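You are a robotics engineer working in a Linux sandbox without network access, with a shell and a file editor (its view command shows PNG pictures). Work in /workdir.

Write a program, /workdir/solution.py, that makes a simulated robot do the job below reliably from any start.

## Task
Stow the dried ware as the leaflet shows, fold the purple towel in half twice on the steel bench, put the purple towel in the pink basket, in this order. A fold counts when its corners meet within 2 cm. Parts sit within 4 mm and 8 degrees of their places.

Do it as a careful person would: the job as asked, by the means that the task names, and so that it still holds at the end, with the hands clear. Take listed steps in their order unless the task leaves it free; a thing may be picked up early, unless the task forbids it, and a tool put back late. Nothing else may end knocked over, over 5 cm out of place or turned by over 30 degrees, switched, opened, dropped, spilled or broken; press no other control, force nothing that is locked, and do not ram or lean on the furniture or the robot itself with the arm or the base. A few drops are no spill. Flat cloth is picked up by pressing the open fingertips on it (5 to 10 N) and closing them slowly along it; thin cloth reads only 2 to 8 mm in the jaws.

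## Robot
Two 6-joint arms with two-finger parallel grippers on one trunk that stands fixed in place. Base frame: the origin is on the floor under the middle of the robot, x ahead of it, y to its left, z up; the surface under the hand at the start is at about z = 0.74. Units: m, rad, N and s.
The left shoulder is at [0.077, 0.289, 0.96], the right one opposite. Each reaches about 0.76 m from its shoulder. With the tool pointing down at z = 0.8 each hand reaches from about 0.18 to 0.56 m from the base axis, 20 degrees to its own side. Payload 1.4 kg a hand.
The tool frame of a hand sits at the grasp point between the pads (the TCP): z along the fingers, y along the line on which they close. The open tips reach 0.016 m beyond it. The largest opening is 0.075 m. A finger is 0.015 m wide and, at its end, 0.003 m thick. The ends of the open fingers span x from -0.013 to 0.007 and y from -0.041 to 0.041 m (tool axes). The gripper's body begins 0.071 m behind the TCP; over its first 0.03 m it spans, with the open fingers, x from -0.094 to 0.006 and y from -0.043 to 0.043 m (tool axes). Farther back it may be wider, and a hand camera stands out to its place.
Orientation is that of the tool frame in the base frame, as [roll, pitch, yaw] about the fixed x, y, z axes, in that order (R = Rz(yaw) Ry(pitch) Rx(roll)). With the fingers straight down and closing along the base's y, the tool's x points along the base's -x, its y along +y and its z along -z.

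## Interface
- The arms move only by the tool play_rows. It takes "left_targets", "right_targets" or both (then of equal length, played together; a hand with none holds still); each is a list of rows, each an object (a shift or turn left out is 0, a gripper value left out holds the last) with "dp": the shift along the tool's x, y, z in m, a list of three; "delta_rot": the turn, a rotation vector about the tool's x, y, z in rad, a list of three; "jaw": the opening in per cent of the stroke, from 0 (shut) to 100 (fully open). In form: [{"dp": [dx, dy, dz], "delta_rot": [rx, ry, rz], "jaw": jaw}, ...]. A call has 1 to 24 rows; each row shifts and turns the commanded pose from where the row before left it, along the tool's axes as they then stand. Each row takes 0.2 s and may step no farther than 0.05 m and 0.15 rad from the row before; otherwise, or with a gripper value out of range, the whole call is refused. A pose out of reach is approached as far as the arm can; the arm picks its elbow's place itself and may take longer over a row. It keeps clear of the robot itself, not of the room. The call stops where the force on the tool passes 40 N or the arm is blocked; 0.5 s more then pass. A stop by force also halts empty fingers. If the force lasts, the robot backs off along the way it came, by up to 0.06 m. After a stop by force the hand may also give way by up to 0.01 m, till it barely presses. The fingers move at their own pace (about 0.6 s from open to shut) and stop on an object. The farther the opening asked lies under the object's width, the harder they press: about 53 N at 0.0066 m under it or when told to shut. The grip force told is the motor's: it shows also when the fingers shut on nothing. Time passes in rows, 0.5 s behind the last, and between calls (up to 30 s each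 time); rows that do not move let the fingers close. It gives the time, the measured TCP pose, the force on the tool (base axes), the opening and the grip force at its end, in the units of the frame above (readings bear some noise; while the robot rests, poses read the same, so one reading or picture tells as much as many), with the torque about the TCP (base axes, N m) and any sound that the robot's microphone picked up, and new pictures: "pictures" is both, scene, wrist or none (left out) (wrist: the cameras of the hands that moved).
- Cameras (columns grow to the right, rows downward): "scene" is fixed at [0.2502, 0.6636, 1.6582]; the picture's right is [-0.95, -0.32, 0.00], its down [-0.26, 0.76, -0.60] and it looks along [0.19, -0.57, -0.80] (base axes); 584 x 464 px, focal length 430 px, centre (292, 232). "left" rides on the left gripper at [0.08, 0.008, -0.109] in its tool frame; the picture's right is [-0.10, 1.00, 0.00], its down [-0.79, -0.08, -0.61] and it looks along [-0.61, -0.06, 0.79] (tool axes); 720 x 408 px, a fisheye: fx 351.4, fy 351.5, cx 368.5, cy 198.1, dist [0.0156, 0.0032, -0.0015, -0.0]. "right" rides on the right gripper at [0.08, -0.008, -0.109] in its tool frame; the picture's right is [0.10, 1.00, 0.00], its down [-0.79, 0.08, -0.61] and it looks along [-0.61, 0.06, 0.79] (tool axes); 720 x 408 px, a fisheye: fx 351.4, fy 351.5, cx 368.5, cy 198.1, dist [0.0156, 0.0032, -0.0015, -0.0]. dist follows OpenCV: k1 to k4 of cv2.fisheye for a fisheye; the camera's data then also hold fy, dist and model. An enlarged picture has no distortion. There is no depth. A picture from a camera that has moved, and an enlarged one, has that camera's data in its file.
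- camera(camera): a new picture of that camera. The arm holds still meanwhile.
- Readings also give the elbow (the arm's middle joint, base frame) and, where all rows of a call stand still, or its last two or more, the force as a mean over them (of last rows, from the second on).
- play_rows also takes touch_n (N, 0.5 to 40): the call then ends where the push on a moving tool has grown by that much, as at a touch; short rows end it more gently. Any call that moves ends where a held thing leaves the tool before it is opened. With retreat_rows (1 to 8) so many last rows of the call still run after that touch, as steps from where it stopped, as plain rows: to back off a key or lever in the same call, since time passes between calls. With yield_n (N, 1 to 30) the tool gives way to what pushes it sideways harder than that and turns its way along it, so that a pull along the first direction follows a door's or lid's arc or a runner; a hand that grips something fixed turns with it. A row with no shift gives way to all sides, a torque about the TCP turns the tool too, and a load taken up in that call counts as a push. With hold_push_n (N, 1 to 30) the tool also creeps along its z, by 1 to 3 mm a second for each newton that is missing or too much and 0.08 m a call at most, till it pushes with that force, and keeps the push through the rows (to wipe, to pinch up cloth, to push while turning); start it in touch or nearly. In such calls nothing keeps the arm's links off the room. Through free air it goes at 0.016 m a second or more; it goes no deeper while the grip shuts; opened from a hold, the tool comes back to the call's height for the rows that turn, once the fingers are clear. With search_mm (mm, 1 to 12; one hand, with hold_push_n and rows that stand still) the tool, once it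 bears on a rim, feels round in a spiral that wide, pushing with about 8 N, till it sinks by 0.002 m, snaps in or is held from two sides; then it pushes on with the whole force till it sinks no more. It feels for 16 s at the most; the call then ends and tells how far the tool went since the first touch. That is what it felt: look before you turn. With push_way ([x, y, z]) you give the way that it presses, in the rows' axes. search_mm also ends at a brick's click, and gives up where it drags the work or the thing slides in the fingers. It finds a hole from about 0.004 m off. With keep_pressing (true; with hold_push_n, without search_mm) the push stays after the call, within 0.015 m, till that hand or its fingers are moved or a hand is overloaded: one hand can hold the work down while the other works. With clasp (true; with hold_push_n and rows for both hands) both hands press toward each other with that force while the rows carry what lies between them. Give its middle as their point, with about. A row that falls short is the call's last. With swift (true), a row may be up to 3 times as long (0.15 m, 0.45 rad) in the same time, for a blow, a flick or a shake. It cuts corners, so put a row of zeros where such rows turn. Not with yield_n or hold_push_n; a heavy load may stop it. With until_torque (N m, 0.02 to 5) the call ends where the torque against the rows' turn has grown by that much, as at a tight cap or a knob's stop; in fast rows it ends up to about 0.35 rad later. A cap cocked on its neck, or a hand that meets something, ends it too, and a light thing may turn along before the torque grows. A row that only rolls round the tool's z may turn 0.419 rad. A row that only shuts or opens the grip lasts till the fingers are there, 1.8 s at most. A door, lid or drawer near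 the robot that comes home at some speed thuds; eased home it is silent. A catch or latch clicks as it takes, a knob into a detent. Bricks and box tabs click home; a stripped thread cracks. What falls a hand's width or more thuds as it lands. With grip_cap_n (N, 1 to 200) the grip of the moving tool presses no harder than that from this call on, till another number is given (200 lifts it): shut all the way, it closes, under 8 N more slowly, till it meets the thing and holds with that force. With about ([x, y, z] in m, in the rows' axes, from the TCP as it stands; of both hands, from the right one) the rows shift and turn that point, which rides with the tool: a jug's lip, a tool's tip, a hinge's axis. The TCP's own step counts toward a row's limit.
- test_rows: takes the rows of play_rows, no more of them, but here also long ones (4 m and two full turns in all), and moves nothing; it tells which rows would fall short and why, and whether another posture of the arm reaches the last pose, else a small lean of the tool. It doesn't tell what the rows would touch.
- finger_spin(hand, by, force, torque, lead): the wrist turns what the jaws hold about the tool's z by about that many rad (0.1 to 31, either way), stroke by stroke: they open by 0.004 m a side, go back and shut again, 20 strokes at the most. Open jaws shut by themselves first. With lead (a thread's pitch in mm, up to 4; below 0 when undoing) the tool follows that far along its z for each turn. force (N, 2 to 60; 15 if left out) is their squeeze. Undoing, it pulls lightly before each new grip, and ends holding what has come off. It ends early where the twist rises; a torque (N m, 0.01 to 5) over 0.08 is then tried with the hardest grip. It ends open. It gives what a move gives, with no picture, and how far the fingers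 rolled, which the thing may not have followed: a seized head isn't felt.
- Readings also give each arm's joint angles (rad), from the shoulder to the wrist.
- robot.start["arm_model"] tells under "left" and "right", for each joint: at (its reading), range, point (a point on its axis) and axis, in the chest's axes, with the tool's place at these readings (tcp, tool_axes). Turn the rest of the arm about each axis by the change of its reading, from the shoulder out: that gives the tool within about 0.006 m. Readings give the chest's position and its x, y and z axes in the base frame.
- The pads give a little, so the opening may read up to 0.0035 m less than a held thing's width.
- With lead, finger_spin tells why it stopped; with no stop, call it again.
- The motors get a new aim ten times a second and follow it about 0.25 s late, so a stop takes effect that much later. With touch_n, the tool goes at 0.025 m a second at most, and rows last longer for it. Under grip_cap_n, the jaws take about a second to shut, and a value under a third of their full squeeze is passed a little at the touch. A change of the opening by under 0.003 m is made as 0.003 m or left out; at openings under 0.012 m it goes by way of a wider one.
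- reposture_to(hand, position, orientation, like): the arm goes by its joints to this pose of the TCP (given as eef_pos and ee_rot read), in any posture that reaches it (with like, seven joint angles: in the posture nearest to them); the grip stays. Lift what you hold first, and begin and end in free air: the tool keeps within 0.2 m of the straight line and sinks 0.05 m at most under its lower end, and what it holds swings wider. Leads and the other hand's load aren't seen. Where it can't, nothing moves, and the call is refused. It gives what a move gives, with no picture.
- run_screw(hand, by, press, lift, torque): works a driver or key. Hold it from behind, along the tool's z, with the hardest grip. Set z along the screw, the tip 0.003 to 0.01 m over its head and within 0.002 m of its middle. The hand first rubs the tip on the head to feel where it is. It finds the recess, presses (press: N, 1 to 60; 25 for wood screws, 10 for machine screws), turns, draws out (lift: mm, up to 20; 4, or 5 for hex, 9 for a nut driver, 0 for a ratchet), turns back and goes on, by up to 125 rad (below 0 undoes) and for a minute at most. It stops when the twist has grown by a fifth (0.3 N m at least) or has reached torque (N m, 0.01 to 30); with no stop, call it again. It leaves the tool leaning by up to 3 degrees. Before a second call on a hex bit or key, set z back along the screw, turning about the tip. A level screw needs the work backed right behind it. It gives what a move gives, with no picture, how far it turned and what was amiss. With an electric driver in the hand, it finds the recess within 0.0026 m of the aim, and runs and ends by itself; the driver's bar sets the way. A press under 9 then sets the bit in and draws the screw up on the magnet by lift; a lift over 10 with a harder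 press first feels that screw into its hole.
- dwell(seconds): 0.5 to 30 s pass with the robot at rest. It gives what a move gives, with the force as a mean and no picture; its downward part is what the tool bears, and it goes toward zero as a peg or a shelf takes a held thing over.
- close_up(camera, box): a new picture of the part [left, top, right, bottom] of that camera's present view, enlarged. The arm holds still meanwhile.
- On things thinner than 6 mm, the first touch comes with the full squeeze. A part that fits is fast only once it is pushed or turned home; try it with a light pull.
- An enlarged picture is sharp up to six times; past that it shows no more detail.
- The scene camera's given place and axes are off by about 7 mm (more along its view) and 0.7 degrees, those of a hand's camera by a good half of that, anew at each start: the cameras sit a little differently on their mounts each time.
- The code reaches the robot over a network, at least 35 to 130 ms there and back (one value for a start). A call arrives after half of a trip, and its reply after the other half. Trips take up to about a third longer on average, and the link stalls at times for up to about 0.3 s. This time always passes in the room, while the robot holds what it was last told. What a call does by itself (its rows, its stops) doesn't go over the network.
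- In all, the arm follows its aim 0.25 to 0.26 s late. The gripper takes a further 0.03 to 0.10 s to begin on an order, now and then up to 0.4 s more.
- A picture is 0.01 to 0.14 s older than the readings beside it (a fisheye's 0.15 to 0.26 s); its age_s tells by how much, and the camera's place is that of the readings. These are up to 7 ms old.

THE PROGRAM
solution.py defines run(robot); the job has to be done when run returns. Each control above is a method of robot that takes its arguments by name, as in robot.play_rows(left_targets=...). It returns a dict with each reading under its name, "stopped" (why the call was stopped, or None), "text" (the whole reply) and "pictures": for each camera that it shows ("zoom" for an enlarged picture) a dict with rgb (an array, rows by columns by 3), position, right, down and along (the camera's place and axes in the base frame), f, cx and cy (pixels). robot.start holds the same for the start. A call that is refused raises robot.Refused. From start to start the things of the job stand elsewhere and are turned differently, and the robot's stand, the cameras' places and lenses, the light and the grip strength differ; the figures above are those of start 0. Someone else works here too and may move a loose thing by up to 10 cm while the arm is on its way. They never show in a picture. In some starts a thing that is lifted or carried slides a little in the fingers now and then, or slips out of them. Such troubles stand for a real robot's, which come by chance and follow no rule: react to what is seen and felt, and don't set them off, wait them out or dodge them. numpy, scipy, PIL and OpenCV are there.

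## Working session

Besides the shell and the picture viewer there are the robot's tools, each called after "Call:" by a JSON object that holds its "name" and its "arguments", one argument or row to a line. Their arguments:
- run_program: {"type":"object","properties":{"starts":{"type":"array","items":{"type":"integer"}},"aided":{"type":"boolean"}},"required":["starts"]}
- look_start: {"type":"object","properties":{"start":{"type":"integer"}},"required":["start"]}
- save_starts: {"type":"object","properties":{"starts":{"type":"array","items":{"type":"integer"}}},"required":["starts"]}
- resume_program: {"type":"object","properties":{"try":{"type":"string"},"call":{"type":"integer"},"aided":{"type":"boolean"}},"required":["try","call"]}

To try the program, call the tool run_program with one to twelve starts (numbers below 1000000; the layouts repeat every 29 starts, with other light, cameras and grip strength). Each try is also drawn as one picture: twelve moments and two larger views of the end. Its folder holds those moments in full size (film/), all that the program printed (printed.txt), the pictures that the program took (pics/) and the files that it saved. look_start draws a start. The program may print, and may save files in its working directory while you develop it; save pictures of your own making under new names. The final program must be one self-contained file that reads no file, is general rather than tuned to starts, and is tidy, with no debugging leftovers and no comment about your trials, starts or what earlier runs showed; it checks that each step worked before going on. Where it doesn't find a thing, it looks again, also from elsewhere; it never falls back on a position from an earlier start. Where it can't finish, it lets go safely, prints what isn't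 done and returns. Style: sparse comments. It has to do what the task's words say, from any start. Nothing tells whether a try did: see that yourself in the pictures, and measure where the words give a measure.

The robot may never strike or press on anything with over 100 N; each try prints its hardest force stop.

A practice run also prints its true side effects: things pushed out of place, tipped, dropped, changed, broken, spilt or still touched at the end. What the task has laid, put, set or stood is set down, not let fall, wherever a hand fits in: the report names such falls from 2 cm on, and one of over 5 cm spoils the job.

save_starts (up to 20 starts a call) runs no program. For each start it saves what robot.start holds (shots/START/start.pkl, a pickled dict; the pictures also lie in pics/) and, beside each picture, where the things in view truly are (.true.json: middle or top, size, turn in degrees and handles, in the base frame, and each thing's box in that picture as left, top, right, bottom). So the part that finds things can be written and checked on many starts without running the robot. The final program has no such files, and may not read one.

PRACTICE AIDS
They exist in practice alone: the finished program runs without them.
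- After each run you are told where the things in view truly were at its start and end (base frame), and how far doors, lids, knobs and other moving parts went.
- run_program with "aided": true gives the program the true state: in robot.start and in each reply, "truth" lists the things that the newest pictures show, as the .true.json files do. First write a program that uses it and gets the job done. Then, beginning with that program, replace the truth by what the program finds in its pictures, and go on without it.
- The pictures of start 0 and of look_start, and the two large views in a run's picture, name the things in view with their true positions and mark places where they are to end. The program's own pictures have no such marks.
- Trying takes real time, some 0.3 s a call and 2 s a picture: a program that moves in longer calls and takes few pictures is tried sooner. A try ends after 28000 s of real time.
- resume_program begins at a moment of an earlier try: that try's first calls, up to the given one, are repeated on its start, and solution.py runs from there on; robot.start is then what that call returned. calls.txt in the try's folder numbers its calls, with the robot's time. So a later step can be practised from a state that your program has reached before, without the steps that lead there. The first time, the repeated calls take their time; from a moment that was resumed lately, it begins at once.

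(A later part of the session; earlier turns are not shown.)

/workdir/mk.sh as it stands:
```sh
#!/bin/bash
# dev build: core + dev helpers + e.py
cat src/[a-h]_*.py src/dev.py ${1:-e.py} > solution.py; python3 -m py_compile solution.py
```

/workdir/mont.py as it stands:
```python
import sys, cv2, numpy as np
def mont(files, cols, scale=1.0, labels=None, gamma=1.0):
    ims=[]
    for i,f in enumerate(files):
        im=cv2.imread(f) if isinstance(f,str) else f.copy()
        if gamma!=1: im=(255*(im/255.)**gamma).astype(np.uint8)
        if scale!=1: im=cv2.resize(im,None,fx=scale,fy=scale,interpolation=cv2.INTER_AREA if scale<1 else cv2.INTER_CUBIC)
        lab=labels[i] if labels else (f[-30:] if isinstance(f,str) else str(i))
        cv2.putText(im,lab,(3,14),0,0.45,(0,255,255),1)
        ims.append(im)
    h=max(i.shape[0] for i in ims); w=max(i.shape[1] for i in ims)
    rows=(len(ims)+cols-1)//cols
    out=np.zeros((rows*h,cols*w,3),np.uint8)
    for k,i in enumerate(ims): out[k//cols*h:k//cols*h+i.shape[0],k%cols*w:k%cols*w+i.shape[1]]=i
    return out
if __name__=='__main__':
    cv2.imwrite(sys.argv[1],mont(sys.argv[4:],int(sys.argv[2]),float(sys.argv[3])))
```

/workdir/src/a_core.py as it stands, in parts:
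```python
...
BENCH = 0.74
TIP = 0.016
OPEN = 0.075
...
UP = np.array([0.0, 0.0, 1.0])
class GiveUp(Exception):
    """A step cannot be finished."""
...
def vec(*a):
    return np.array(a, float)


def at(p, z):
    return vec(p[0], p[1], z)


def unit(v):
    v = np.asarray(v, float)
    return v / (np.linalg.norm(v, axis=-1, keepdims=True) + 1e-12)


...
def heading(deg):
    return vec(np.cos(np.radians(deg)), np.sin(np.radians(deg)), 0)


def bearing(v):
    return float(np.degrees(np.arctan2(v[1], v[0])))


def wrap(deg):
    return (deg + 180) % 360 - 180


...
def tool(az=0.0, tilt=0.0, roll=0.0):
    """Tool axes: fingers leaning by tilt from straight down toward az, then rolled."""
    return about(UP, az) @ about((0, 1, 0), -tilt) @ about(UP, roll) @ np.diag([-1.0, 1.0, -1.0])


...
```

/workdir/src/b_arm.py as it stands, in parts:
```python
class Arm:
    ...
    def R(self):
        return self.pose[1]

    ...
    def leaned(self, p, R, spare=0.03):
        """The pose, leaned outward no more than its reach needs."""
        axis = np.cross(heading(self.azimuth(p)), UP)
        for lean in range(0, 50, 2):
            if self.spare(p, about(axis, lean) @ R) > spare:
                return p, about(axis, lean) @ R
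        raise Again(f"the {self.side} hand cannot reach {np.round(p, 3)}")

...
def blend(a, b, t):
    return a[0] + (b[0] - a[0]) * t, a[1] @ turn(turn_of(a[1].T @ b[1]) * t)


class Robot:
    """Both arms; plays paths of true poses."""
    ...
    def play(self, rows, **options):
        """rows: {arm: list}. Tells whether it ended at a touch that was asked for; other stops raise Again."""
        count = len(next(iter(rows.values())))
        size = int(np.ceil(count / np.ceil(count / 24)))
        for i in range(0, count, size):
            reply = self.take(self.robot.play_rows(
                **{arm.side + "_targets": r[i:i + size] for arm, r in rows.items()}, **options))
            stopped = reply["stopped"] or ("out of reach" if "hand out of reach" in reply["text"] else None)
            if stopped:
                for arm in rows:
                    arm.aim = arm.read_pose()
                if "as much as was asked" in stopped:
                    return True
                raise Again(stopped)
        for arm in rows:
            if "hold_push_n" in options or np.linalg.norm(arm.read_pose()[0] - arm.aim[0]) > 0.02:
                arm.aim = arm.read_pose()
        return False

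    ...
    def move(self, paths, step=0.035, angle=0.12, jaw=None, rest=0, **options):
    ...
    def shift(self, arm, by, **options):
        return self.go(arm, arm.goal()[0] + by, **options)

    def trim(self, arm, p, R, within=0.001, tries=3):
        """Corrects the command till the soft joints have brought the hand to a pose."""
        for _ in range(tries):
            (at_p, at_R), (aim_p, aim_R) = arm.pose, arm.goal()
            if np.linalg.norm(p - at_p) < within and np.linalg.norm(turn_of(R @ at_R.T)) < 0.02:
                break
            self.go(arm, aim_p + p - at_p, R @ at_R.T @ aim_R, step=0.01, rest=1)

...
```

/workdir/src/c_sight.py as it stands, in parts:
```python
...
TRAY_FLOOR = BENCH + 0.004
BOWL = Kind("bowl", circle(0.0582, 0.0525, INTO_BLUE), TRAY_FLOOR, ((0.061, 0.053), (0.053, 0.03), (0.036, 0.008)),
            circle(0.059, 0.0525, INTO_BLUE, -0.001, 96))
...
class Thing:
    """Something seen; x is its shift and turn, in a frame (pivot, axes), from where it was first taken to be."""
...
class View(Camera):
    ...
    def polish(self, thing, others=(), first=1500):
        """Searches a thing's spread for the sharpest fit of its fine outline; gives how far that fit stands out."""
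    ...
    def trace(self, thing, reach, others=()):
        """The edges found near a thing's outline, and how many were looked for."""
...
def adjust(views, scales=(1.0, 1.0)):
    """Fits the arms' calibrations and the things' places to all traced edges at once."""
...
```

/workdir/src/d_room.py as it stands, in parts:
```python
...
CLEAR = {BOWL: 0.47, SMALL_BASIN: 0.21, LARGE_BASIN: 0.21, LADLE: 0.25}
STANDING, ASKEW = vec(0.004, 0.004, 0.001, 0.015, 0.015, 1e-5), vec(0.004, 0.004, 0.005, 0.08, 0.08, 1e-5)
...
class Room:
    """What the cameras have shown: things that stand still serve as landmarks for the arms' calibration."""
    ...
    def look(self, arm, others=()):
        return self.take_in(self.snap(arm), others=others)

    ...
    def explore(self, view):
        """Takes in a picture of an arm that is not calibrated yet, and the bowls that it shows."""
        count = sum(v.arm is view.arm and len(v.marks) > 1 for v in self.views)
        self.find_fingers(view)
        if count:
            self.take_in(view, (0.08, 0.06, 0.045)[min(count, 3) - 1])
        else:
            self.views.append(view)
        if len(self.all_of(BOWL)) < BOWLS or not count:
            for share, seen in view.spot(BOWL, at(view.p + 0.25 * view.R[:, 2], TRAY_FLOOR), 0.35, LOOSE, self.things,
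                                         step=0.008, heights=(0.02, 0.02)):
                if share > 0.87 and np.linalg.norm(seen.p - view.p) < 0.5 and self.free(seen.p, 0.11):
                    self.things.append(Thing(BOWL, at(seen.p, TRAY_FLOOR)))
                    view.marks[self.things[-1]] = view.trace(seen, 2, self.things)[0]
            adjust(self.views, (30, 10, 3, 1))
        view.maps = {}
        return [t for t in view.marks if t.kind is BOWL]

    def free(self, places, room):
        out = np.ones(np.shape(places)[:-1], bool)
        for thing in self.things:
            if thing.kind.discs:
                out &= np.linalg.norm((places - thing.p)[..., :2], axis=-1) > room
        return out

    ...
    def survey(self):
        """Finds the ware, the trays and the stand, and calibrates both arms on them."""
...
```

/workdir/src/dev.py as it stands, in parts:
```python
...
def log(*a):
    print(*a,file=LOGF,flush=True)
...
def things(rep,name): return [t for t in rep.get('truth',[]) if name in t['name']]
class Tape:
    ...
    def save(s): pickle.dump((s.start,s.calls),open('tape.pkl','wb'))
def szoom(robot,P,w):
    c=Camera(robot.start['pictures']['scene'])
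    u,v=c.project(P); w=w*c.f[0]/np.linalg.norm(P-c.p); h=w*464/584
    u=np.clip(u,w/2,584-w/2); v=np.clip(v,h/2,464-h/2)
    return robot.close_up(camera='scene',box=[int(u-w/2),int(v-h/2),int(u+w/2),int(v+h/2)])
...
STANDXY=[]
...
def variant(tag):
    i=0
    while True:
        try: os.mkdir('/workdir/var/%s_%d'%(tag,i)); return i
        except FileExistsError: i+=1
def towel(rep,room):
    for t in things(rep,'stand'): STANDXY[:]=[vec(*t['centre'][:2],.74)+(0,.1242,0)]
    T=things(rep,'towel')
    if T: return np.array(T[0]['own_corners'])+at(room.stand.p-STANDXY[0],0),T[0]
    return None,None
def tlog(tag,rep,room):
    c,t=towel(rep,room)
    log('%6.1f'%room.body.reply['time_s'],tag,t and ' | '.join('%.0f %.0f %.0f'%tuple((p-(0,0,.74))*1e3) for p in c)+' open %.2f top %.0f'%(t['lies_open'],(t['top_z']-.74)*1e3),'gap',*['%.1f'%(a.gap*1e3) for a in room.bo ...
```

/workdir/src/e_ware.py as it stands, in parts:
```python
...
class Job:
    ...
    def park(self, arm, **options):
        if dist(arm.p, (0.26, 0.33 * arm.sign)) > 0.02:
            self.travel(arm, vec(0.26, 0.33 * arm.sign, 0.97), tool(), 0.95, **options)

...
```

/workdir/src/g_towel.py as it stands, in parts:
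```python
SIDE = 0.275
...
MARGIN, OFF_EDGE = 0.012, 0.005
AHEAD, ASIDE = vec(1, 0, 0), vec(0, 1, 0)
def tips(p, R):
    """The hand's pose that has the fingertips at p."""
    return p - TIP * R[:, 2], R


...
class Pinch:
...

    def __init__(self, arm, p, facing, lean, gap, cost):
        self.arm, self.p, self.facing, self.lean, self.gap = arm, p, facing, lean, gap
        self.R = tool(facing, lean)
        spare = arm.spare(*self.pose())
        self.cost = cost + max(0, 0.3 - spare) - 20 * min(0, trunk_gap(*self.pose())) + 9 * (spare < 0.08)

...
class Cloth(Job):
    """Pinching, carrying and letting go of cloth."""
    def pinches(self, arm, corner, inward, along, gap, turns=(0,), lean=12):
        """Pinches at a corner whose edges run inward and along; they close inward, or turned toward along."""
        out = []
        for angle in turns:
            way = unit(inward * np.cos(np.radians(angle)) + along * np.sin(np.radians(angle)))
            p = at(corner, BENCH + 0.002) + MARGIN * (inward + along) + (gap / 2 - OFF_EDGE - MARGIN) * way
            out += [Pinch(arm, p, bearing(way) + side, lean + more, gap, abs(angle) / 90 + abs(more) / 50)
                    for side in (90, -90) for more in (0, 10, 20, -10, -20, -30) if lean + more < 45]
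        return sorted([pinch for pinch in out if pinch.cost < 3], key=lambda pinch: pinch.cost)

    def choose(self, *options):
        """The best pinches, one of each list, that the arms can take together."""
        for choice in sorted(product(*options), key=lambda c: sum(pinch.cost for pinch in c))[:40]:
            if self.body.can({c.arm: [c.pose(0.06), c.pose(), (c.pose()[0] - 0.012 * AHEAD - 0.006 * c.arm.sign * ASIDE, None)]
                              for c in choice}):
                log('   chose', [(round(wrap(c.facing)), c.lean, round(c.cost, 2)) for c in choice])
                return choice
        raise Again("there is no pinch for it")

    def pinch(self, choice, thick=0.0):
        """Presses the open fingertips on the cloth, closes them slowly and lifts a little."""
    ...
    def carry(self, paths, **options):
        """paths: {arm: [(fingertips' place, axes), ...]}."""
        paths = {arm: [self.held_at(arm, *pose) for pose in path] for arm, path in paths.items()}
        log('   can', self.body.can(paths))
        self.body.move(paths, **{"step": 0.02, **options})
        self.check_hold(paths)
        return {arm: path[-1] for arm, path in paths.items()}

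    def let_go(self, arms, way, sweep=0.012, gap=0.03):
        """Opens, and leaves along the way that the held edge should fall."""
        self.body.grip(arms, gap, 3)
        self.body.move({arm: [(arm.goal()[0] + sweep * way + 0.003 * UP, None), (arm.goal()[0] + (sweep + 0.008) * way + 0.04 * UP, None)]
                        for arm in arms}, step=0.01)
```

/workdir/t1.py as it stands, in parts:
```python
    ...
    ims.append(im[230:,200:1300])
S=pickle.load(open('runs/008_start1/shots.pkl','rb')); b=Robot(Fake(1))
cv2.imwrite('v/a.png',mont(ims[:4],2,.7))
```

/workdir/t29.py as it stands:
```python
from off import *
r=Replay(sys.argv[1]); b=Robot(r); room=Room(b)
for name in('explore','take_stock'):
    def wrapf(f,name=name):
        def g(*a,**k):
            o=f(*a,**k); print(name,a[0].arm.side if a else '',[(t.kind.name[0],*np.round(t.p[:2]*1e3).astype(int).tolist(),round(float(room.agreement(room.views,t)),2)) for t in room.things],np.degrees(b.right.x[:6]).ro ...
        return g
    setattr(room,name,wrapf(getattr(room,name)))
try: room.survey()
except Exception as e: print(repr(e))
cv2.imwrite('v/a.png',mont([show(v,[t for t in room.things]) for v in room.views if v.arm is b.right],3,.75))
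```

View /workdir/v/a.png

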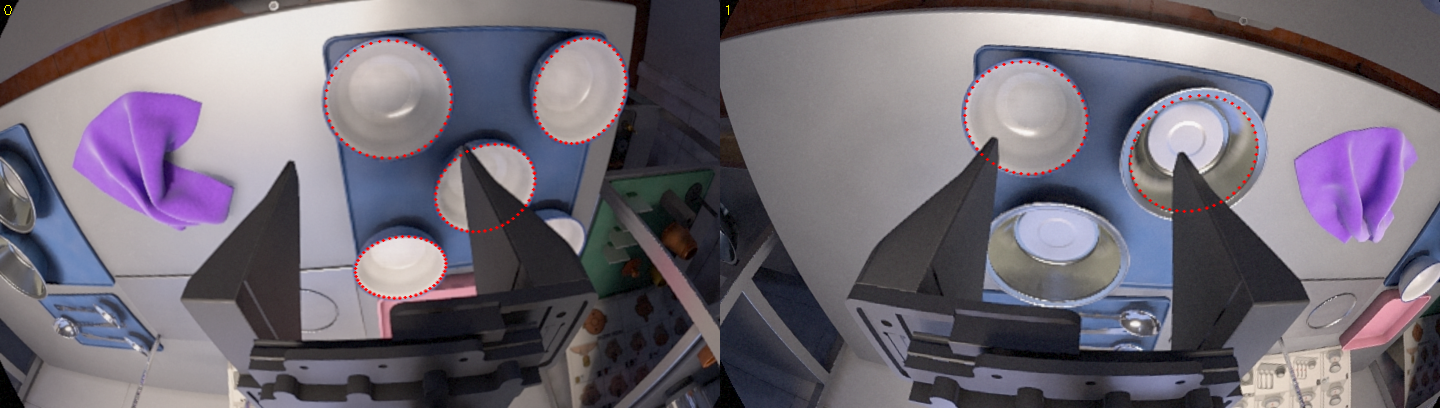

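```bash
cd /workdir && python3 - <<'E'
s=open('src/d_room.py').read()
old=s[s.index("                if share > 0.87 and np.linalg"):s.index("            adjust(self.views, (30, 10, 3, 1))\n        view.maps")]
new='''                seen = Thing(BOWL, seen.p, seen.R, ASKEW)
                if (share > 0.7 and np.linalg.norm(seen.p - view.p) < 0.5 and self.free(seen.p, 0.11)
                        and view.polish(seen, self.things) > CLEAR[BOWL]):
                    marks = view.trace(seen, 2, self.things)[0]
                    self.things.append(Thing(BOWL, at(seen.p, TRAY_FLOOR)))
                    view.marks[self.things[-1]] = marks
'''
s=s.replace(old,new); open('src/d_room.py','w').write(s)
s=open('src/g_towel.py').read()
s=s.replace('''    """The hand's pose that has the fingertips at p."""
    return p - TIP * R[:, 2], R''','''    """The hand's pose that has the lower edge of the fingertips at p."""
    return p - R @ vec(np.clip(-0.025 * R[2, 0], -0.004, 0.004), 0, TIP), R''')
s=s.replace('''    def __init__(self, arm, p, facing, lean, gap, cost):
        self.arm, self.p, self.facing, self.lean, self.gap = arm, p, facing, lean, gap
''','''    def __init__(self, arm, p, facing, lean, gap, cost):
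        self.arm, self.p, self.facing, self.lean, self.gap = arm, p, facing, lean, gap
''')
s=s.replace("round(c.cost, 2))","round(float(c.cost), 2))").replace("for more in (0, 10, 20, -10, -20, -30) if lean + more < 45]","for more in (0, 10, 20, -10, -20, -30, -40) if -35 < lean + more < 45]")
open('src/g_towel.py','w').write(s)
E
for r in 021_start6 021_start4 020_start0 018_start9; do python3 t29.py $r | tail -1 | cut -c1-330; done
cat > e3.py <<'E'
def run(robot):
  robot=Tape(robot); V=variant('e3d'); log('variant',V,os.getcwd()); shots=[]; T0=time.time()
  MODE,G1,G2,ALONG,SWEEP,G3,HOLD=[(0,.035,.04,.06,.02,.05,.04),(0,.035,.045,.04,.03,.06,.065),(1,.035,.05,.05,.025,.045,.012),(2,.035,.035,.069,.03,.07,.05)][V%4]
  try:
    b=Robot(robot); L,R=b.arms; room=Room(b); room.survey(); job=Cloth(room); S=room.stand.p-(0,.1242,0)
    for c in robot.calls: towel(c[2],room)
    B=[t for c in robot.calls for t in things(c[2],'basket')][0]; B=vec(*B['top'])+at(room.stand.p-STANDXY[0],0)
    x0,y0=S[0]-.125-SIDE/2,float(np.clip(-.05,S[1]-.075,S[1]+.075)); mid=vec(x0,y0,BENCH)
    def zoom(tag,z=.78,w=.5,m=None): return tlog(tag,szoom(robot,at(mid if m is None else m,z),w),room)
    def keep(tag):
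        for a in b.arms:
            v=room.look(a); shots.append(dict(tag=tag,data=v.data,p=v.p,R=v.R,zoom=1,hand=v.hand,gap=v.gap,truth=towel(robot.last,room)[0]))
    def over(tag,m=None):
        m=mid if m is None else m
        b.move({a:[(at(a.p,max(a.p[2],.84)),None),a.leaned(vec(m[0]-.05,m[1]+.2*a.sign,.95),tool(-40*a.sign,-8),.1)] for a in b.arms},jaw=OPEN,rest=3)
        keep(tag); return zoom(tag)
    def grab(*O,thick=0):
        for k in range(3):
            P=job.choose(*O)
            try: job.pinch(P,thick); return P
            except Again: b.move({p.arm:[p.pose(.008)] for p in P},step=.012); job.let_go([p.arm for p in P],0*UP)
        raise GiveUp('no pinch')
    c=over('start',vec(x0,S[1],BENCH)); turns=(0,15,30,45,60,75,90)
    E={L:(heading(-5),heading(-95)),R:(heading(32),heading(120))}; O=[]
    for a,k in ((L,2),(R,3)):
        O.append(job.pinches(a,c[k],*E[a],.035,turns))
        for p in O[-1]:
            f=wrap(p.facing-90*a.sign-bearing(E[a][1])); p.f=-a.sign*np.clip(-a.sign*f,0,90); p.cost+=abs(f-p.f)/30
            inner=p.p+.0175*max((p.R[:,1],-p.R[:,1]),key=lambda d:d@(E[a][0]+E[a][1]))-c[k]; p.inner=inner@E[a][0],inner@E[a][1]
    P=grab(*O); far=x0+SIDE/2; W={}
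    for p in P:
        a=p.arm; q=p.p; top=vec(far,y0+(SIDE/2-p.inner[1]-.001)*a.sign,BENCH+.295); p.Rf=Rf=tool(p.f,15*abs(p.f)/90); p.top=top
        arc=[(.252*np.sin(t),.25*np.cos(t)) for t in np.radians([8,22,36,50,64,78,90][:5 if MODE==0 else 7])]
        W[a]=[(q+vec(.03,0,.07),p.R),(at((q+top)/2,.93),blend((q,p.R),(q,Rf),.5)[1]),(top-(.04,0,0),Rf),(top,Rf)],[(at(top,BENCH+.006)+vec(-x,0,z),Rf) for x,z in arc]
    job.carry({a:w[0] for a,w in W.items()},step=.025,rest=3); zoom('hang',.88,.6)
    job.carry({a:w[1] for a,w in W.items()},rest=3); c=zoom('laid')
    U=lambda i,j:unit(at(c[j]-c[i],0))
    def fold(P,T,way,z,sweep,ts=(.15,.3,.5,.7,.85,1)):
        W={p.arm:[(at(p.p+(T[p.arm]-p.p)*t,BENCH+z*t+.085*np.sin(np.pi*t)**.8),p.R) for t in ts] for p in P}
        for a,pose in job.carry(W,rest=1).items(): b.trim(a,*pose,.002,1)
        zoom('over',w=.4,m=np.mean(list(T.values()),0)); job.let_go(list(W),way,sweep)
    if MODE==0:
        keep('held'); side=U(0,1); way=np.cross(side,UP)
        for p in P: p.p=at(c[1 if p.arm is L else 0],BENCH)-.25*way-p.inner[1]*p.arm.sign*side; p.R=p.Rf
        fold(P,{p.arm:p.p+(.25-p.inner[0]+.004)*way for p in P},way,.008,SWEEP,(.3,.5,.7,.85,1))
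    else:
        job.let_go(b.arms,-AHEAD,.004); c=over('spread'); log('wall',time.time()-T0)
        k=dict(turns=(0,)) if MODE==1 else dict(turns=(90,),lean=-18)
        P=grab(job.pinches(L,c[2],U(2,1),U(2,3),G1,**k),job.pinches(R,c[3],U(3,0),U(3,2),G1,**k))
        c=zoom('pinched'); side=U(0,1); way=np.cross(side,UP); back,inw=(G1-OFF_EDGE-.004,MARGIN) if MODE==1 else (MARGIN,G1-OFF_EDGE-.002)
        fold(P,{L:c[1]-back*way-inw*side,R:c[0]-back*way+inw*side},way,.008,SWEEP)
    c=over('fold1'); log('   GAPS',((c[2]-c[1])*1e3).round(),((c[3]-c[0])*1e3).round())
    e0,e1=(c[0]+c[3])/2-(ALONG-MARGIN)*way,(c[1]+c[2])/2-(ALONG-MARGIN)*way; way2=unit(at(e1-e0,0))
    job.park(L)
    P=grab(job.pinches(R,e0,way2,-way,G2),thick=.008); zoom('pinched')
    fold(P,{R:e1-MARGIN*way-(G2-OFF_EDGE-.004)*way2},way2,.016,SWEEP)
    c=over('fold2'); log('   GAPS',((c-c[1])*1e3).round().tolist())
    job.park(R); e=c.mean(0)-(HOLD-MARGIN)*way
    P=grab(job.pinches(L,e,-way2,-way,G3,lean=22),thick=.016); zoom('pinched'); p=P[0]
    job.carry({L:[(p.p+vec(0,-.03,.08),p.R),(p.p+vec(0,-.07,.19),p.R)]},rest=2); zoom('lifted',.82)
    top=vec(B[0]+.069-HOLD,B[1]-.065,BENCH+.19)
    job.carry({L:[(vec(.44,top[1],top[2]),p.R),(top,p.R)]},rest=2); zoom('basket',.82,.4,B)
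    job.carry({L:[(at(top,BENCH+.014)+vec(0,.11*np.sin(t),.115*np.cos(t)),p.R) for t in np.radians([8,25,42,58,74,90])]},rest=1); zoom('laid',.78,.35,B)
    job.let_go([L],ASIDE,.004); b.shift(L,vec(-.05,0,.08)); job.park(L); c=zoom('end',.76,.3,B); log('   GAPS',((c-c[1])*1e3).round().tolist(),'basket',B)
  except (Again,GiveUp) as e: log('END',e,b.reply['text'][b.reply['text'].find('hand out')-6:][:200])
  finally: log('wall',time.time()-T0); robot.save(); pickle.dump(shots,open('shots.pkl','wb'))
E
./mk.sh e3.py
```

```text
IndexError('list index out of range')
explore right [('b', 346, 213, 0.95), ('b', 456, 315, 0.97), ('b', 234, 314, 0.94), ('b', 235, 112, 0.92), ('b', 242, -664, 0.95), ('b', 456, 113, 0.95), ('l', 423, -627, 0.79), ('s', 265, -491, 0.8), ('t', 346, 213, 0.89), ('t', 351, -566, 0.93)] [-0.1 -0.4  0.3 -2.2 -3.   0.1] ['fbbbbbt', 'fbbblstt', 'fbbbbbt', 'fblst', 'fbbbb
explore right [('b', 345, 263, 0.97), ('b', 233, 161, 0.95), ('b', 233, 364, 0.94), ('b', 455, 161, 0.97), ('b', 456, 364, 0.96), ('b', 232, -614, 0.97), ('s', 257, -441, 0.85), ('l', 414, -579, 0.7), ('t', 344, 262, 0.71), ('t', 342, -517, 0.93)] [-0.2 -0.6  0.6  2.5 -1.1  4.4] ['fbbbbbst', 'fbst', 'fbbbbt', 'fbslt', 'fbbbbbt',
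explore right [('b', 280, 158, 0.97), ('b', 279, 360, 0.94), ('b', 501, 159, 0.97), ('b', 390, 259, 0.94), ('b', 284, -618, 0.94), ('l', 466, -582, 0.74), ('s', 308, -446, 0.66), ('b', 500, 361, 0.93), ('t', 391, 259, 0.91), ('t', 394, -521, 0.94)] [-0.2 -0.6  0.1  1.6 -0.5  2.4] ['fbbbbbt', 'fbblst', 'fbbbt', 'fblst', 'fbbbbbt'
```

Call:
{"name": "run_program", "arguments": {
  "starts": [1,3,6,9],
  "aided": true
}}

```text
start 1: the program ran to its end; ended at 131 s after 86 calls; force stops 0; side effects: none; picture: runs/022_start1/film.png
truly, at the start (base frame, m): ware stand middle [0.645, -0.081, 0.881], turned -90.0 degrees; large nesting basin middle [0.472, -0.532, 0.773], turned -90.0 degrees; small nesting basin middle [0.315, -0.395, 0.77], turned -90.0 degrees; blue-rimmed rice bowl middle [0.4, 0.31, 0.771], turned -90.0 degrees; blue-rimmed rice bowl middle [0.289, 0.411, 0.771], turned -90.0 degrees; blue-rimmed rice bowl middle [0.289, 0.209, 0.771], turned -90.0 degrees; blue-rimmed rice bowl middle [0.511, 0.411, 0.771], turned -90.0 degrees; blue-rimmed rice bowl middle [0.511, 0.209, 0.771], turned -90.0 degrees; blue-rimmed rice bowl middle [0.29, -0.568, 0.771], turned -90.0 degrees; short ladle middle [0.629, -0.47, 0.753], turned -90.0 degrees; short ladle middle [0.685, -0.51, 0.753], turned 90.0 degrees; short ladle middle [0.741, -0.47, 0.753], turned -90.0 degrees; purple towel middle [0.362, -0.088, 0.755], its own corners [[0.415, -0.128, 0.741], [0.387, -0.032, 0.741], [0.278, 0.004, 0.742], [0.32, -0.244, 0.745]], 45% lying open; steel bench top [0.62, -0.28, 0.74], turned -90.0 degrees; ware basket top [0.685, 0.272, 0.744], turned -93.0 degrees; blue draining tray middle [0.4, -0.47, 0.745], turned -90.0 degrees
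truly, at the end (base frame, m): ware stand middle [0.645, -0.081, 0.881], turned -90.0 degrees; large nesting basin middle [0.472, -0.532, 0.773], turned -90.0 degrees; small nesting basin middle [0.315, -0.395, 0.77], turned -90.0 degrees; blue-rimmed rice bowl middle [0.4, 0.31, 0.771], turned -90.0 degrees; blue-rimmed rice bowl middle [0.289, 0.411, 0.771], turned -90.0 degrees; blue-rimmed rice bowl middle [0.289, 0.209, 0.771], turned -90.0 degrees; blue-rimmed rice bowl middle [0.511, 0.411, 0.771], turned -90.0 degrees; blue-rimmed rice bowl middle [0.511, 0.209, 0.771], turned -90.0 degrees; blue-rimmed rice bowl middle [0.29, -0.568, 0.771], turned -90.0 degrees; short ladle middle [0.629, -0.47, 0.753], turned -90.0 degrees; short ladle middle [0.685, -0.51, 0.753], turned 90.0 degrees; short ladle middle [0.741, -0.47, 0.753], turned -90.0 degrees; purple towel middle [0.69, 0.258, 0.763], its own corners [[0.738, 0.359, 0.761], [0.718, 0.143, 0.796], [0.698, 0.334, 0.746], [0.731, 0.35, 0.745]], 27% lying open; steel bench top [0.62, -0.28, 0.74], turned -90.0 degrees; ware basket top [0.685, 0.272, 0.744], turned -93.0 degrees; blue draining tray middle [0.4, 0.31, 0.745], turned -90.0 degrees

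start 3: the program ran to its end; ended at 73 s after 81 calls; force stops 0; side effects: none; picture: runs/022_start3/film.png
truly, at the start (base frame, m): ware stand middle [0.645, -0.08, 0.881], turned -90.0 degrees; large nesting basin middle [0.472, -0.532, 0.773], turned -90.0 degrees; small nesting basin middle [0.315, -0.395, 0.77], turned -90.0 degrees; blue-rimmed rice bowl middle [0.4, 0.31, 0.771], turned -90.0 degrees; blue-rimmed rice bowl middle [0.289, 0.411, 0.771], turned -90.0 degrees; blue-rimmed rice bowl middle [0.289, 0.209, 0.771], turned -90.0 degrees; blue-rimmed rice bowl middle [0.511, 0.411, 0.771], turned -90.0 degrees; blue-rimmed rice bowl middle [0.511, 0.209, 0.771], turned -90.0 degrees; blue-rimmed rice bowl middle [0.29, -0.568, 0.771], turned -90.0 degrees; short ladle middle [0.634, -0.463, 0.753], turned -91.0 degrees; short ladle middle [0.689, -0.505, 0.753], turned 89.0 degrees; short ladle middle [0.746, -0.465, 0.753], turned -91.0 degrees; purple towel middle [0.362, -0.087, 0.755], its own corners [[0.415, -0.127, 0.741], [0.387, -0.031, 0.741], [0.278, 0.004, 0.742], [0.32, -0.244, 0.745]], 45% lying open; steel bench top [0.62, -0.28, 0.74], turned -90.0 degrees; ware basket top [0.671, 0.284, 0.744], turned -90.0 degrees; blue draining tray middle [0.4, 0.31, 0.745], turned -90.0 degrees
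truly, at the end (base frame, m): ware stand middle [0.645, -0.08, 0.881], turned -90.0 degrees; large nesting basin middle [0.472, -0.532, 0.773], turned -90.0 degrees; small nesting basin middle [0.315, -0.395, 0.77], turned -90.0 degrees; blue-rimmed rice bowl middle [0.4, 0.31, 0.771], turned -90.0 degrees; blue-rimmed rice bowl middle [0.289, 0.411, 0.771], turned -90.0 degrees; blue-rimmed rice bowl middle [0.289, 0.209, 0.771], turned -90.0 degrees; blue-rimmed rice bowl middle [0.511, 0.411, 0.771], turned -90.0 degrees; blue-rimmed rice bowl middle [0.511, 0.209, 0.771], turned -90.0 degrees; blue-rimmed rice bowl middle [0.29, -0.568, 0.771], turned -90.0 degrees; short ladle middle [0.634, -0.463, 0.753], turned -91.0 degrees; short ladle middle [0.689, -0.505, 0.753], turned 89.0 degrees; short ladle middle [0.746, -0.465, 0.753], turned -91.0 degrees; purple towel middle [0.33, -0.06, 0.743], its own corners [[0.474, -0.192, 0.742], [0.453, 0.084, 0.743], [0.201, 0.075, 0.741], [0.202, -0.202, 0.741]], 97% lying open; steel bench top [0.62, -0.28, 0.74], turned -90.0 degrees; ware basket top [0.671, 0.284, 0.744], turned -90.0 degrees; blue draining tray middle [0.4, 0.31, 0.745], turned -90.0 degrees

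start 6: the program ran to its end; ended at 145 s after 87 calls; force stops 0; side effects: none; picture: runs/022_start6/film.png
truly, at the start (base frame, m): ware stand middle [0.645, -0.031, 0.881], turned -90.0 degrees; large nesting basin middle [0.472, -0.482, 0.773], turned -90.0 degrees; small nesting basin middle [0.315, -0.345, 0.77], turned -90.0 degrees; blue-rimmed rice bowl middle [0.4, 0.36, 0.771], turned -90.0 degrees; blue-rimmed rice bowl middle [0.289, 0.461, 0.771], turned -90.0 degrees; blue-rimmed rice bowl middle [0.289, 0.259, 0.771], turned -90.0 degrees; blue-rimmed rice bowl middle [0.511, 0.461, 0.771], turned -90.0 degrees; blue-rimmed rice bowl middle [0.511, 0.259, 0.771], turned -90.0 degrees; blue-rimmed rice bowl middle [0.29, -0.518, 0.771], turned -90.0 degrees; short ladle middle [0.648, -0.424, 0.753], turned -87.0 degrees; short ladle middle [0.706, -0.461, 0.753], turned 93.0 degrees; short ladle middle [0.76, -0.417, 0.753], turned -87.0 degrees; purple towel middle [0.362, -0.038, 0.755], its own corners [[0.415, -0.078, 0.741], [0.387, 0.018, 0.741], [0.278, 0.054, 0.742], [0.32, -0.194, 0.745]], 45% lying open; steel bench top [0.62, -0.23, 0.74], turned -90.0 degrees; ware basket top [0.689, 0.322, 0.744], turned -91.0 degrees; blue draining tray middle [0.4, 0.36, 0.745], turned -90.0 degrees
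truly, at the end (base frame, m): ware stand middle [0.645, -0.031, 0.881], turned -90.0 degrees; large nesting basin middle [0.472, -0.482, 0.773], turned -90.0 degrees; small nesting basin middle [0.315, -0.345, 0.77], turned -90.0 degrees; blue-rimmed rice bowl middle [0.4, 0.36, 0.771], turned -90.0 degrees; blue-rimmed rice bowl middle [0.289, 0.461, 0.771], turned -90.0 degrees; blue-rimmed rice bowl middle [0.289, 0.259, 0.771], turned -90.0 degrees; blue-rimmed rice bowl middle [0.511, 0.461, 0.771], turned -90.0 degrees; blue-rimmed rice bowl middle [0.511, 0.259, 0.771], turned -90.0 degrees; blue-rimmed rice bowl middle [0.29, -0.518, 0.771], turned -90.0 degrees; short ladle middle [0.648, -0.424, 0.753], turned -87.0 degrees; short ladle middle [0.706, -0.461, 0.753], turned 93.0 degrees; short ladle middle [0.76, -0.417, 0.753], turned -87.0 degrees; purple towel middle [0.69, 0.33, 0.757], its own corners [[0.754, 0.39, 0.766], [0.65, 0.328, 0.745], [0.739, 0.416, 0.749], [0.75, 0.407, 0.771]], 28% lying open; steel bench top [0.62, -0.23, 0.74], turned -90.0 degrees; ware basket top [0.689, 0.322, 0.744], turned -91.0 degrees; blue draining tray middle [0.4, 0.36, 0.745], turned -90.0 degrees

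start 9: the program ran to its end; ended at 170 s after 102 calls; force stops 0; side effects: none; picture: runs/022_start9/film.png
truly, at the start (base frame, m): ware stand middle [0.645, -0.13, 0.881], turned -90.0 degrees; large nesting basin middle [0.472, -0.582, 0.773], turned -90.0 degrees; small nesting basin middle [0.315, -0.445, 0.77], turned -90.0 degrees; blue-rimmed rice bowl middle [0.4, 0.26, 0.771], turned -90.0 degrees; blue-rimmed rice bowl middle [0.289, 0.361, 0.771], turned -90.0 degrees; blue-rimmed rice bowl middle [0.289, 0.159, 0.771], turned -90.0 degrees; blue-rimmed rice bowl middle [0.511, 0.361, 0.771], turned -90.0 degrees; blue-rimmed rice bowl middle [0.511, 0.159, 0.771], turned -90.0 degrees; blue-rimmed rice bowl middle [0.29, -0.618, 0.771], turned -90.0 degrees; short ladle middle [0.629, -0.519, 0.753], turned -90.0 degrees; short ladle middle [0.685, -0.56, 0.753], turned 90.0 degrees; short ladle middle [0.741, -0.519, 0.753], turned -90.0 degrees; purple towel middle [0.362, -0.137, 0.755], its own corners [[0.415, -0.177, 0.741], [0.387, -0.081, 0.741], [0.278, -0.046, 0.742], [0.32, -0.294, 0.745]], 45% lying open; steel bench top [0.62, -0.33, 0.74], turned -90.0 degrees; ware basket top [0.671, 0.234, 0.744], turned -90.0 degrees; blue draining tray middle [0.4, 0.26, 0.745], turned -90.0 degrees
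truly, at the end (base frame, m): ware stand middle [0.645, -0.13, 0.881], turned -90.0 degrees; large nesting basin middle [0.472, -0.582, 0.773], turned -90.0 degrees; small nesting basin middle [0.315, -0.445, 0.77], turned -90.0 degrees; blue-rimmed rice bowl middle [0.4, 0.26, 0.771], turned -90.0 degrees; blue-rimmed rice bowl middle [0.289, 0.361, 0.771], turned -90.0 degrees; blue-rimmed rice bowl middle [0.285, 0.181, 0.771], turned -100.0 degrees; blue-rimmed rice bowl middle [0.511, 0.361, 0.771], turned -90.0 degrees; blue-rimmed rice bowl middle [0.511, 0.159, 0.771], turned -90.0 degrees; blue-rimmed rice bowl middle [0.29, -0.618, 0.771], turned -90.0 degrees; short ladle middle [0.629, -0.519, 0.753], turned -90.0 degrees; short ladle middle [0.685, -0.56, 0.753], turned 90.0 degrees; short ladle middle [0.741, -0.519, 0.753], turned -90.0 degrees; purple towel middle [0.718, 0.276, 0.768], its own corners [[0.691, 0.237, 0.765], [0.738, 0.268, 0.745], [0.738, 0.327, 0.745], [0.727, 0.306, 0.765]], 17% lying open; steel bench top [0.62, -0.33, 0.74], turned -90.0 degrees; ware basket top [0.671, 0.234, 0.744], turned -90.0 degrees; blue draining tray middle [0.4, 0.26, 0.745], turned -90.0 degrees
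```

```bash
cd /workdir; for s in 1 3 6 9; do echo "== $s"; cut -c1-200 runs/022_start$s/log.txt | grep -v ' now \|can True\|start '; done
```

```text
== 1
variant 0 /workdir/runs/022_start1
   chose [(-95, 12, 0.0), (122, 12, 0.14)]
   pinched [0.0026, 0.0026]
  47.6 hang 502 -189 42 | 452 53 53 | 500 81 288 | 503 -184 289 open 0.14 top 302 gap 2.6 2.6
  52.8 laid 451 -192 2 | 432 83 3 | 282 84 109 | 279 -184 112 open 0.64 top 125 gap 2.6 2.6
  58.8 over 476 -190 2 | 430 84 3 | 407 76 7 | 420 -190 7 open 0.51 top 19 gap 2.6 2.6
  66.2 fold1 510 -179 2 | 424 84 3 | 425 77 13 | 504 -181 7 open 0.52 top 17 gap 74.9 74.6
   GAPS [ 1. -7. 10.] [-6. -2.  5.]
   chose [(18, 12, 0.0)]
   pinched [0.0026]
  80.7 pinched 488 -189 5 | 428 72 3 | 429 67 13 | 492 -188 35 open 0.47 top 41 gap 74.9 2.6
  86.1 over 396 16 39 | 434 76 3 | 437 70 9 | 421 34 36 open 0.23 top 39 gap 74.9 2.6
  93.5 fold2 430 108 11 | 436 81 2 | 440 76 7 | 419 123 2 open 0.29 top 25 gap 74.9 74.9
   GAPS [[-6.0, 27.0, 9.0], [0.0, 0.0, 0.0], [4.0, -5.0, 5.0], [-17.0, 42.0, 0.0]]
   chose [(18, 22, 0.0)]
   pinched [0.0046]
 107.8 pinched 426 91 37 | 432 94 4 | 433 85 24 | 424 103 1 open 0.24 top 50 gap 4.6 74.9
 110.8 lifted 426 20 191 | 426 52 1 | 435 13 160 | 423 29 152 open 0.15 top 205 gap 4.6 74.9
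 117.5 basket 723 221 198 | 678 146 1 | 747 214 169 | 737 229 162 open 0.14 top 209 gap 4.6 74.9
 121.4 laid 726 332 29 | 704 145 57 | 686 336 5 | 723 347 5 open 0.22 top 83 gap 4.6 74.9
 130.4 end 726 361 21 | 706 145 56 | 686 336 6 | 719 352 5 open 0.27 top 74 gap 29.7 74.9
   GAPS [[20.0, 216.0, -35.0], [0.0, 0.0, 0.0], [-20.0, 191.0, -50.0], [13.0, 207.0, -51.0]] basket [0.6722 0.2742 0.744 ]
wall 328.7681336402893
== 3
variant 2 /workdir/runs/022_start3
   chose [(-95, 12, 0.0), (122, 12, 0.09)]
   pinched [0.0029, 0.0026]
  54.5 hang 511 -190 44 | 474 61 52 | 524 84 288 | 519 -183 288 open 0.13 top 303 gap 2.9 2.6
  61.5 laid 472 -194 2 | 457 83 3 | 273 85 0 | 271 -184 3 open 0.79 top 26 gap 2.9 2.6
  67.8 spread 476 -192 2 | 455 84 3 | 203 75 1 | 204 -202 1 open 0.97 top 24 gap 74.9 74.9
wall 163.77530789375305
END there is no pinch for it , 1.0]]
wall 183.28017902374268
== 6
variant 1 /workdir/runs/022_start6
   chose [(-95, 12, 0.0), (122, 12, 0.07)]
   pinched [0.0031, 0.0029]
  50.9 hang 502 -185 39 | 467 67 51 | 509 81 288 | 509 -185 286 open 0.14 top 300 gap 2.9 2.9
  55.9 laid 457 -190 2 | 438 85 3 | 284 82 110 | 283 -186 112 open 0.66 top 124 gap 2.9 2.6
  61.8 over 464 -187 2 | 440 88 4 | 413 78 6 | 429 -188 6 open 0.51 top 22 gap 3.1 2.9
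  68.8 fold1 455 -187 2 | 438 87 3 | 435 78 15 | 448 -188 10 open 0.51 top 20 gap 74.9 74.6
   GAPS [-3. -9. 12.] [-7. -1.  8.]
   chose [(3, 12, 0.0)]
   pinched [0.0039]
  85.6 pinched 443 -170 29 | 448 70 3 | 445 62 15 | 443 -181 37 open 0.49 top 47 gap 74.9 3.9
  90.9 over 435 42 16 | 441 100 3 | 442 92 14 | 435 32 23 open 0.27 top 48 gap 74.9 3.9
 103.0 fold2 429 71 14 | 441 94 3 | 442 86 14 | 426 83 13 open 0.28 top 40 gap 74.9 74.6
   GAPS [[-12.0, -23.0, 11.0], [0.0, 0.0, 0.0], [1.0, -8.0, 11.0], [-15.0, -11.0, 10.0]]
   chose [(3, 22, 0.0)]
   pinched [0.0068]
 118.0 pinched 432 64 46 | 452 97 3 | 424 93 27 | 432 68 52 open 0.26 top 63 gap 6.8 74.6
 120.9 lifted 435 -8 194 | 407 88 71 | 418 33 181 | 431 6 203 open 0.12 top 218 gap 6.8 74.6
 128.0 basket 731 276 186 | 646 332 30 | 711 311 188 | 723 287 206 open 0.12 top 206 gap 6.8 74.6
 131.8 laid 739 384 43 | 640 328 5 | 722 416 18 | 734 395 51 open 0.25 top 51 gap 6.8 74.6
 144.7 end 745 390 26 | 641 328 5 | 730 416 9 | 741 407 31 open 0.28 top 38 gap 29.9 74.6
   GAPS [[104.0, 62.0, 21.0], [0.0, 0.0, 0.0], [89.0, 88.0, 4.0], [100.0, 79.0, 26.0]] basket [0.6804 0.3222 0.744 ]
wall 363.1261296272278
== 9
variant 3 /workdir/runs/022_start9
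   chose [(-95, 12, 0.0), (122, 2, 0.44)]
   pinched [0.002, 0.0028]
  47.6 hang 500 -186 41 | 462 62 68 | 507 75 289 | 510 -188 284 open 0.14 top 304 gap 2.0 2.8
  54.8 laid 458 -201 3 | 449 75 3 | 262 79 2 | 254 -186 4 open 0.79 top 24 gap 2.0 2.8
  66.3 spread 463 -199 3 | 451 76 3 | 206 75 5 | 192 -200 2 open 0.97 top 26 gap 74.4 75.2
wall 161.36963391304016
   chose [(-3, -28, 1.33), (-3, -28, 1.58)]
   pinched [0.0012, 0.002]
  81.0 pinched 439 -207 3 | 448 68 3 | 185 66 18 | 191 -185 17 open 0.94 top 28 gap 1.2 2.0
  87.7 over 479 -202 4 | 449 64 3 | 423 54 9 | 423 -179 5 open 0.43 top 29 gap 1.2 1.6
  99.5 fold1 499 -191 3 | 465 79 3 | 455 73 35 | 436 -187 9 open 0.44 top 35 gap 74.8 75.2
   GAPS [-10.  -6.  32.] [-63.   4.   6.]
   chose [(2, 12, 0.0)]
   pinched [0.0024]
 115.3 pinched 487 -206 2 | 452 68 3 | 442 62 34 | 429 -199 44 open 0.42 top 46 gap 74.8 2.4
 119.8 over 406 -48 36 | 456 72 3 | 451 73 21 | 413 34 6 open 0.20 top 68 gap 74.8 2.4
 127.4 fold2 407 -61 30 | 453 66 3 | 448 67 21 | 413 24 7 open 0.21 top 66 gap 74.8 75.2
   GAPS [[-46.0, -127.0, 27.0], [0.0, 0.0, 0.0], [-5.0, 1.0, 18.0], [-40.0, -42.0, 4.0]]
   chose [(2, 22, 0.0)]
   pinched [0.0104]
 143.9 pinched 396 -31 26 | 428 57 2 | 430 66 14 | 415 12 20 open 0.15 top 73 gap 10.4 75.2
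 147.0 lifted 397 -99 181 | 419 -55 106 | 410 -19 137 | 413 -57 175 open 0.14 top 226 gap 10.0 75.2
 153.9 basket 697 142 186 | 742 183 121 | 722 220 145 | 713 184 184 open 0.14 top 239 gap 10.0 75.2
 157.7 laid 692 251 20 | 728 267 5 | 728 326 5 | 718 296 20 open 0.13 top 77 gap 10.0 75.2
 170.3 end 682 236 25 | 729 267 5 | 729 326 5 | 718 305 25 open 0.17 top 68 gap 29.6 75.2
   GAPS [[-47.0, -31.0, 20.0], [0.0, 0.0, 0.0], [0.0, 59.0, 0.0], [-11.0, 38.0, 20.0]] basket [0.6623 0.2332 0.744 ]
wall 479.9843649864197
```

```bash
cd /workdir && python3 - <<'E'
import glob,cv2
from mont import mont
for s in (1,6):
    f=sorted(glob.glob(f'runs/022_start{s}/pics/*zoom.png'))[1:]
    cv2.imwrite(f'v/{"a" if s==1 else "b"}.png',mont(f,4,.66,gamma=.75,labels='hang laid over fold1 pinched over fold2 pinched lifted basket laid end'.split()))
E
```

```text
(no output)
```

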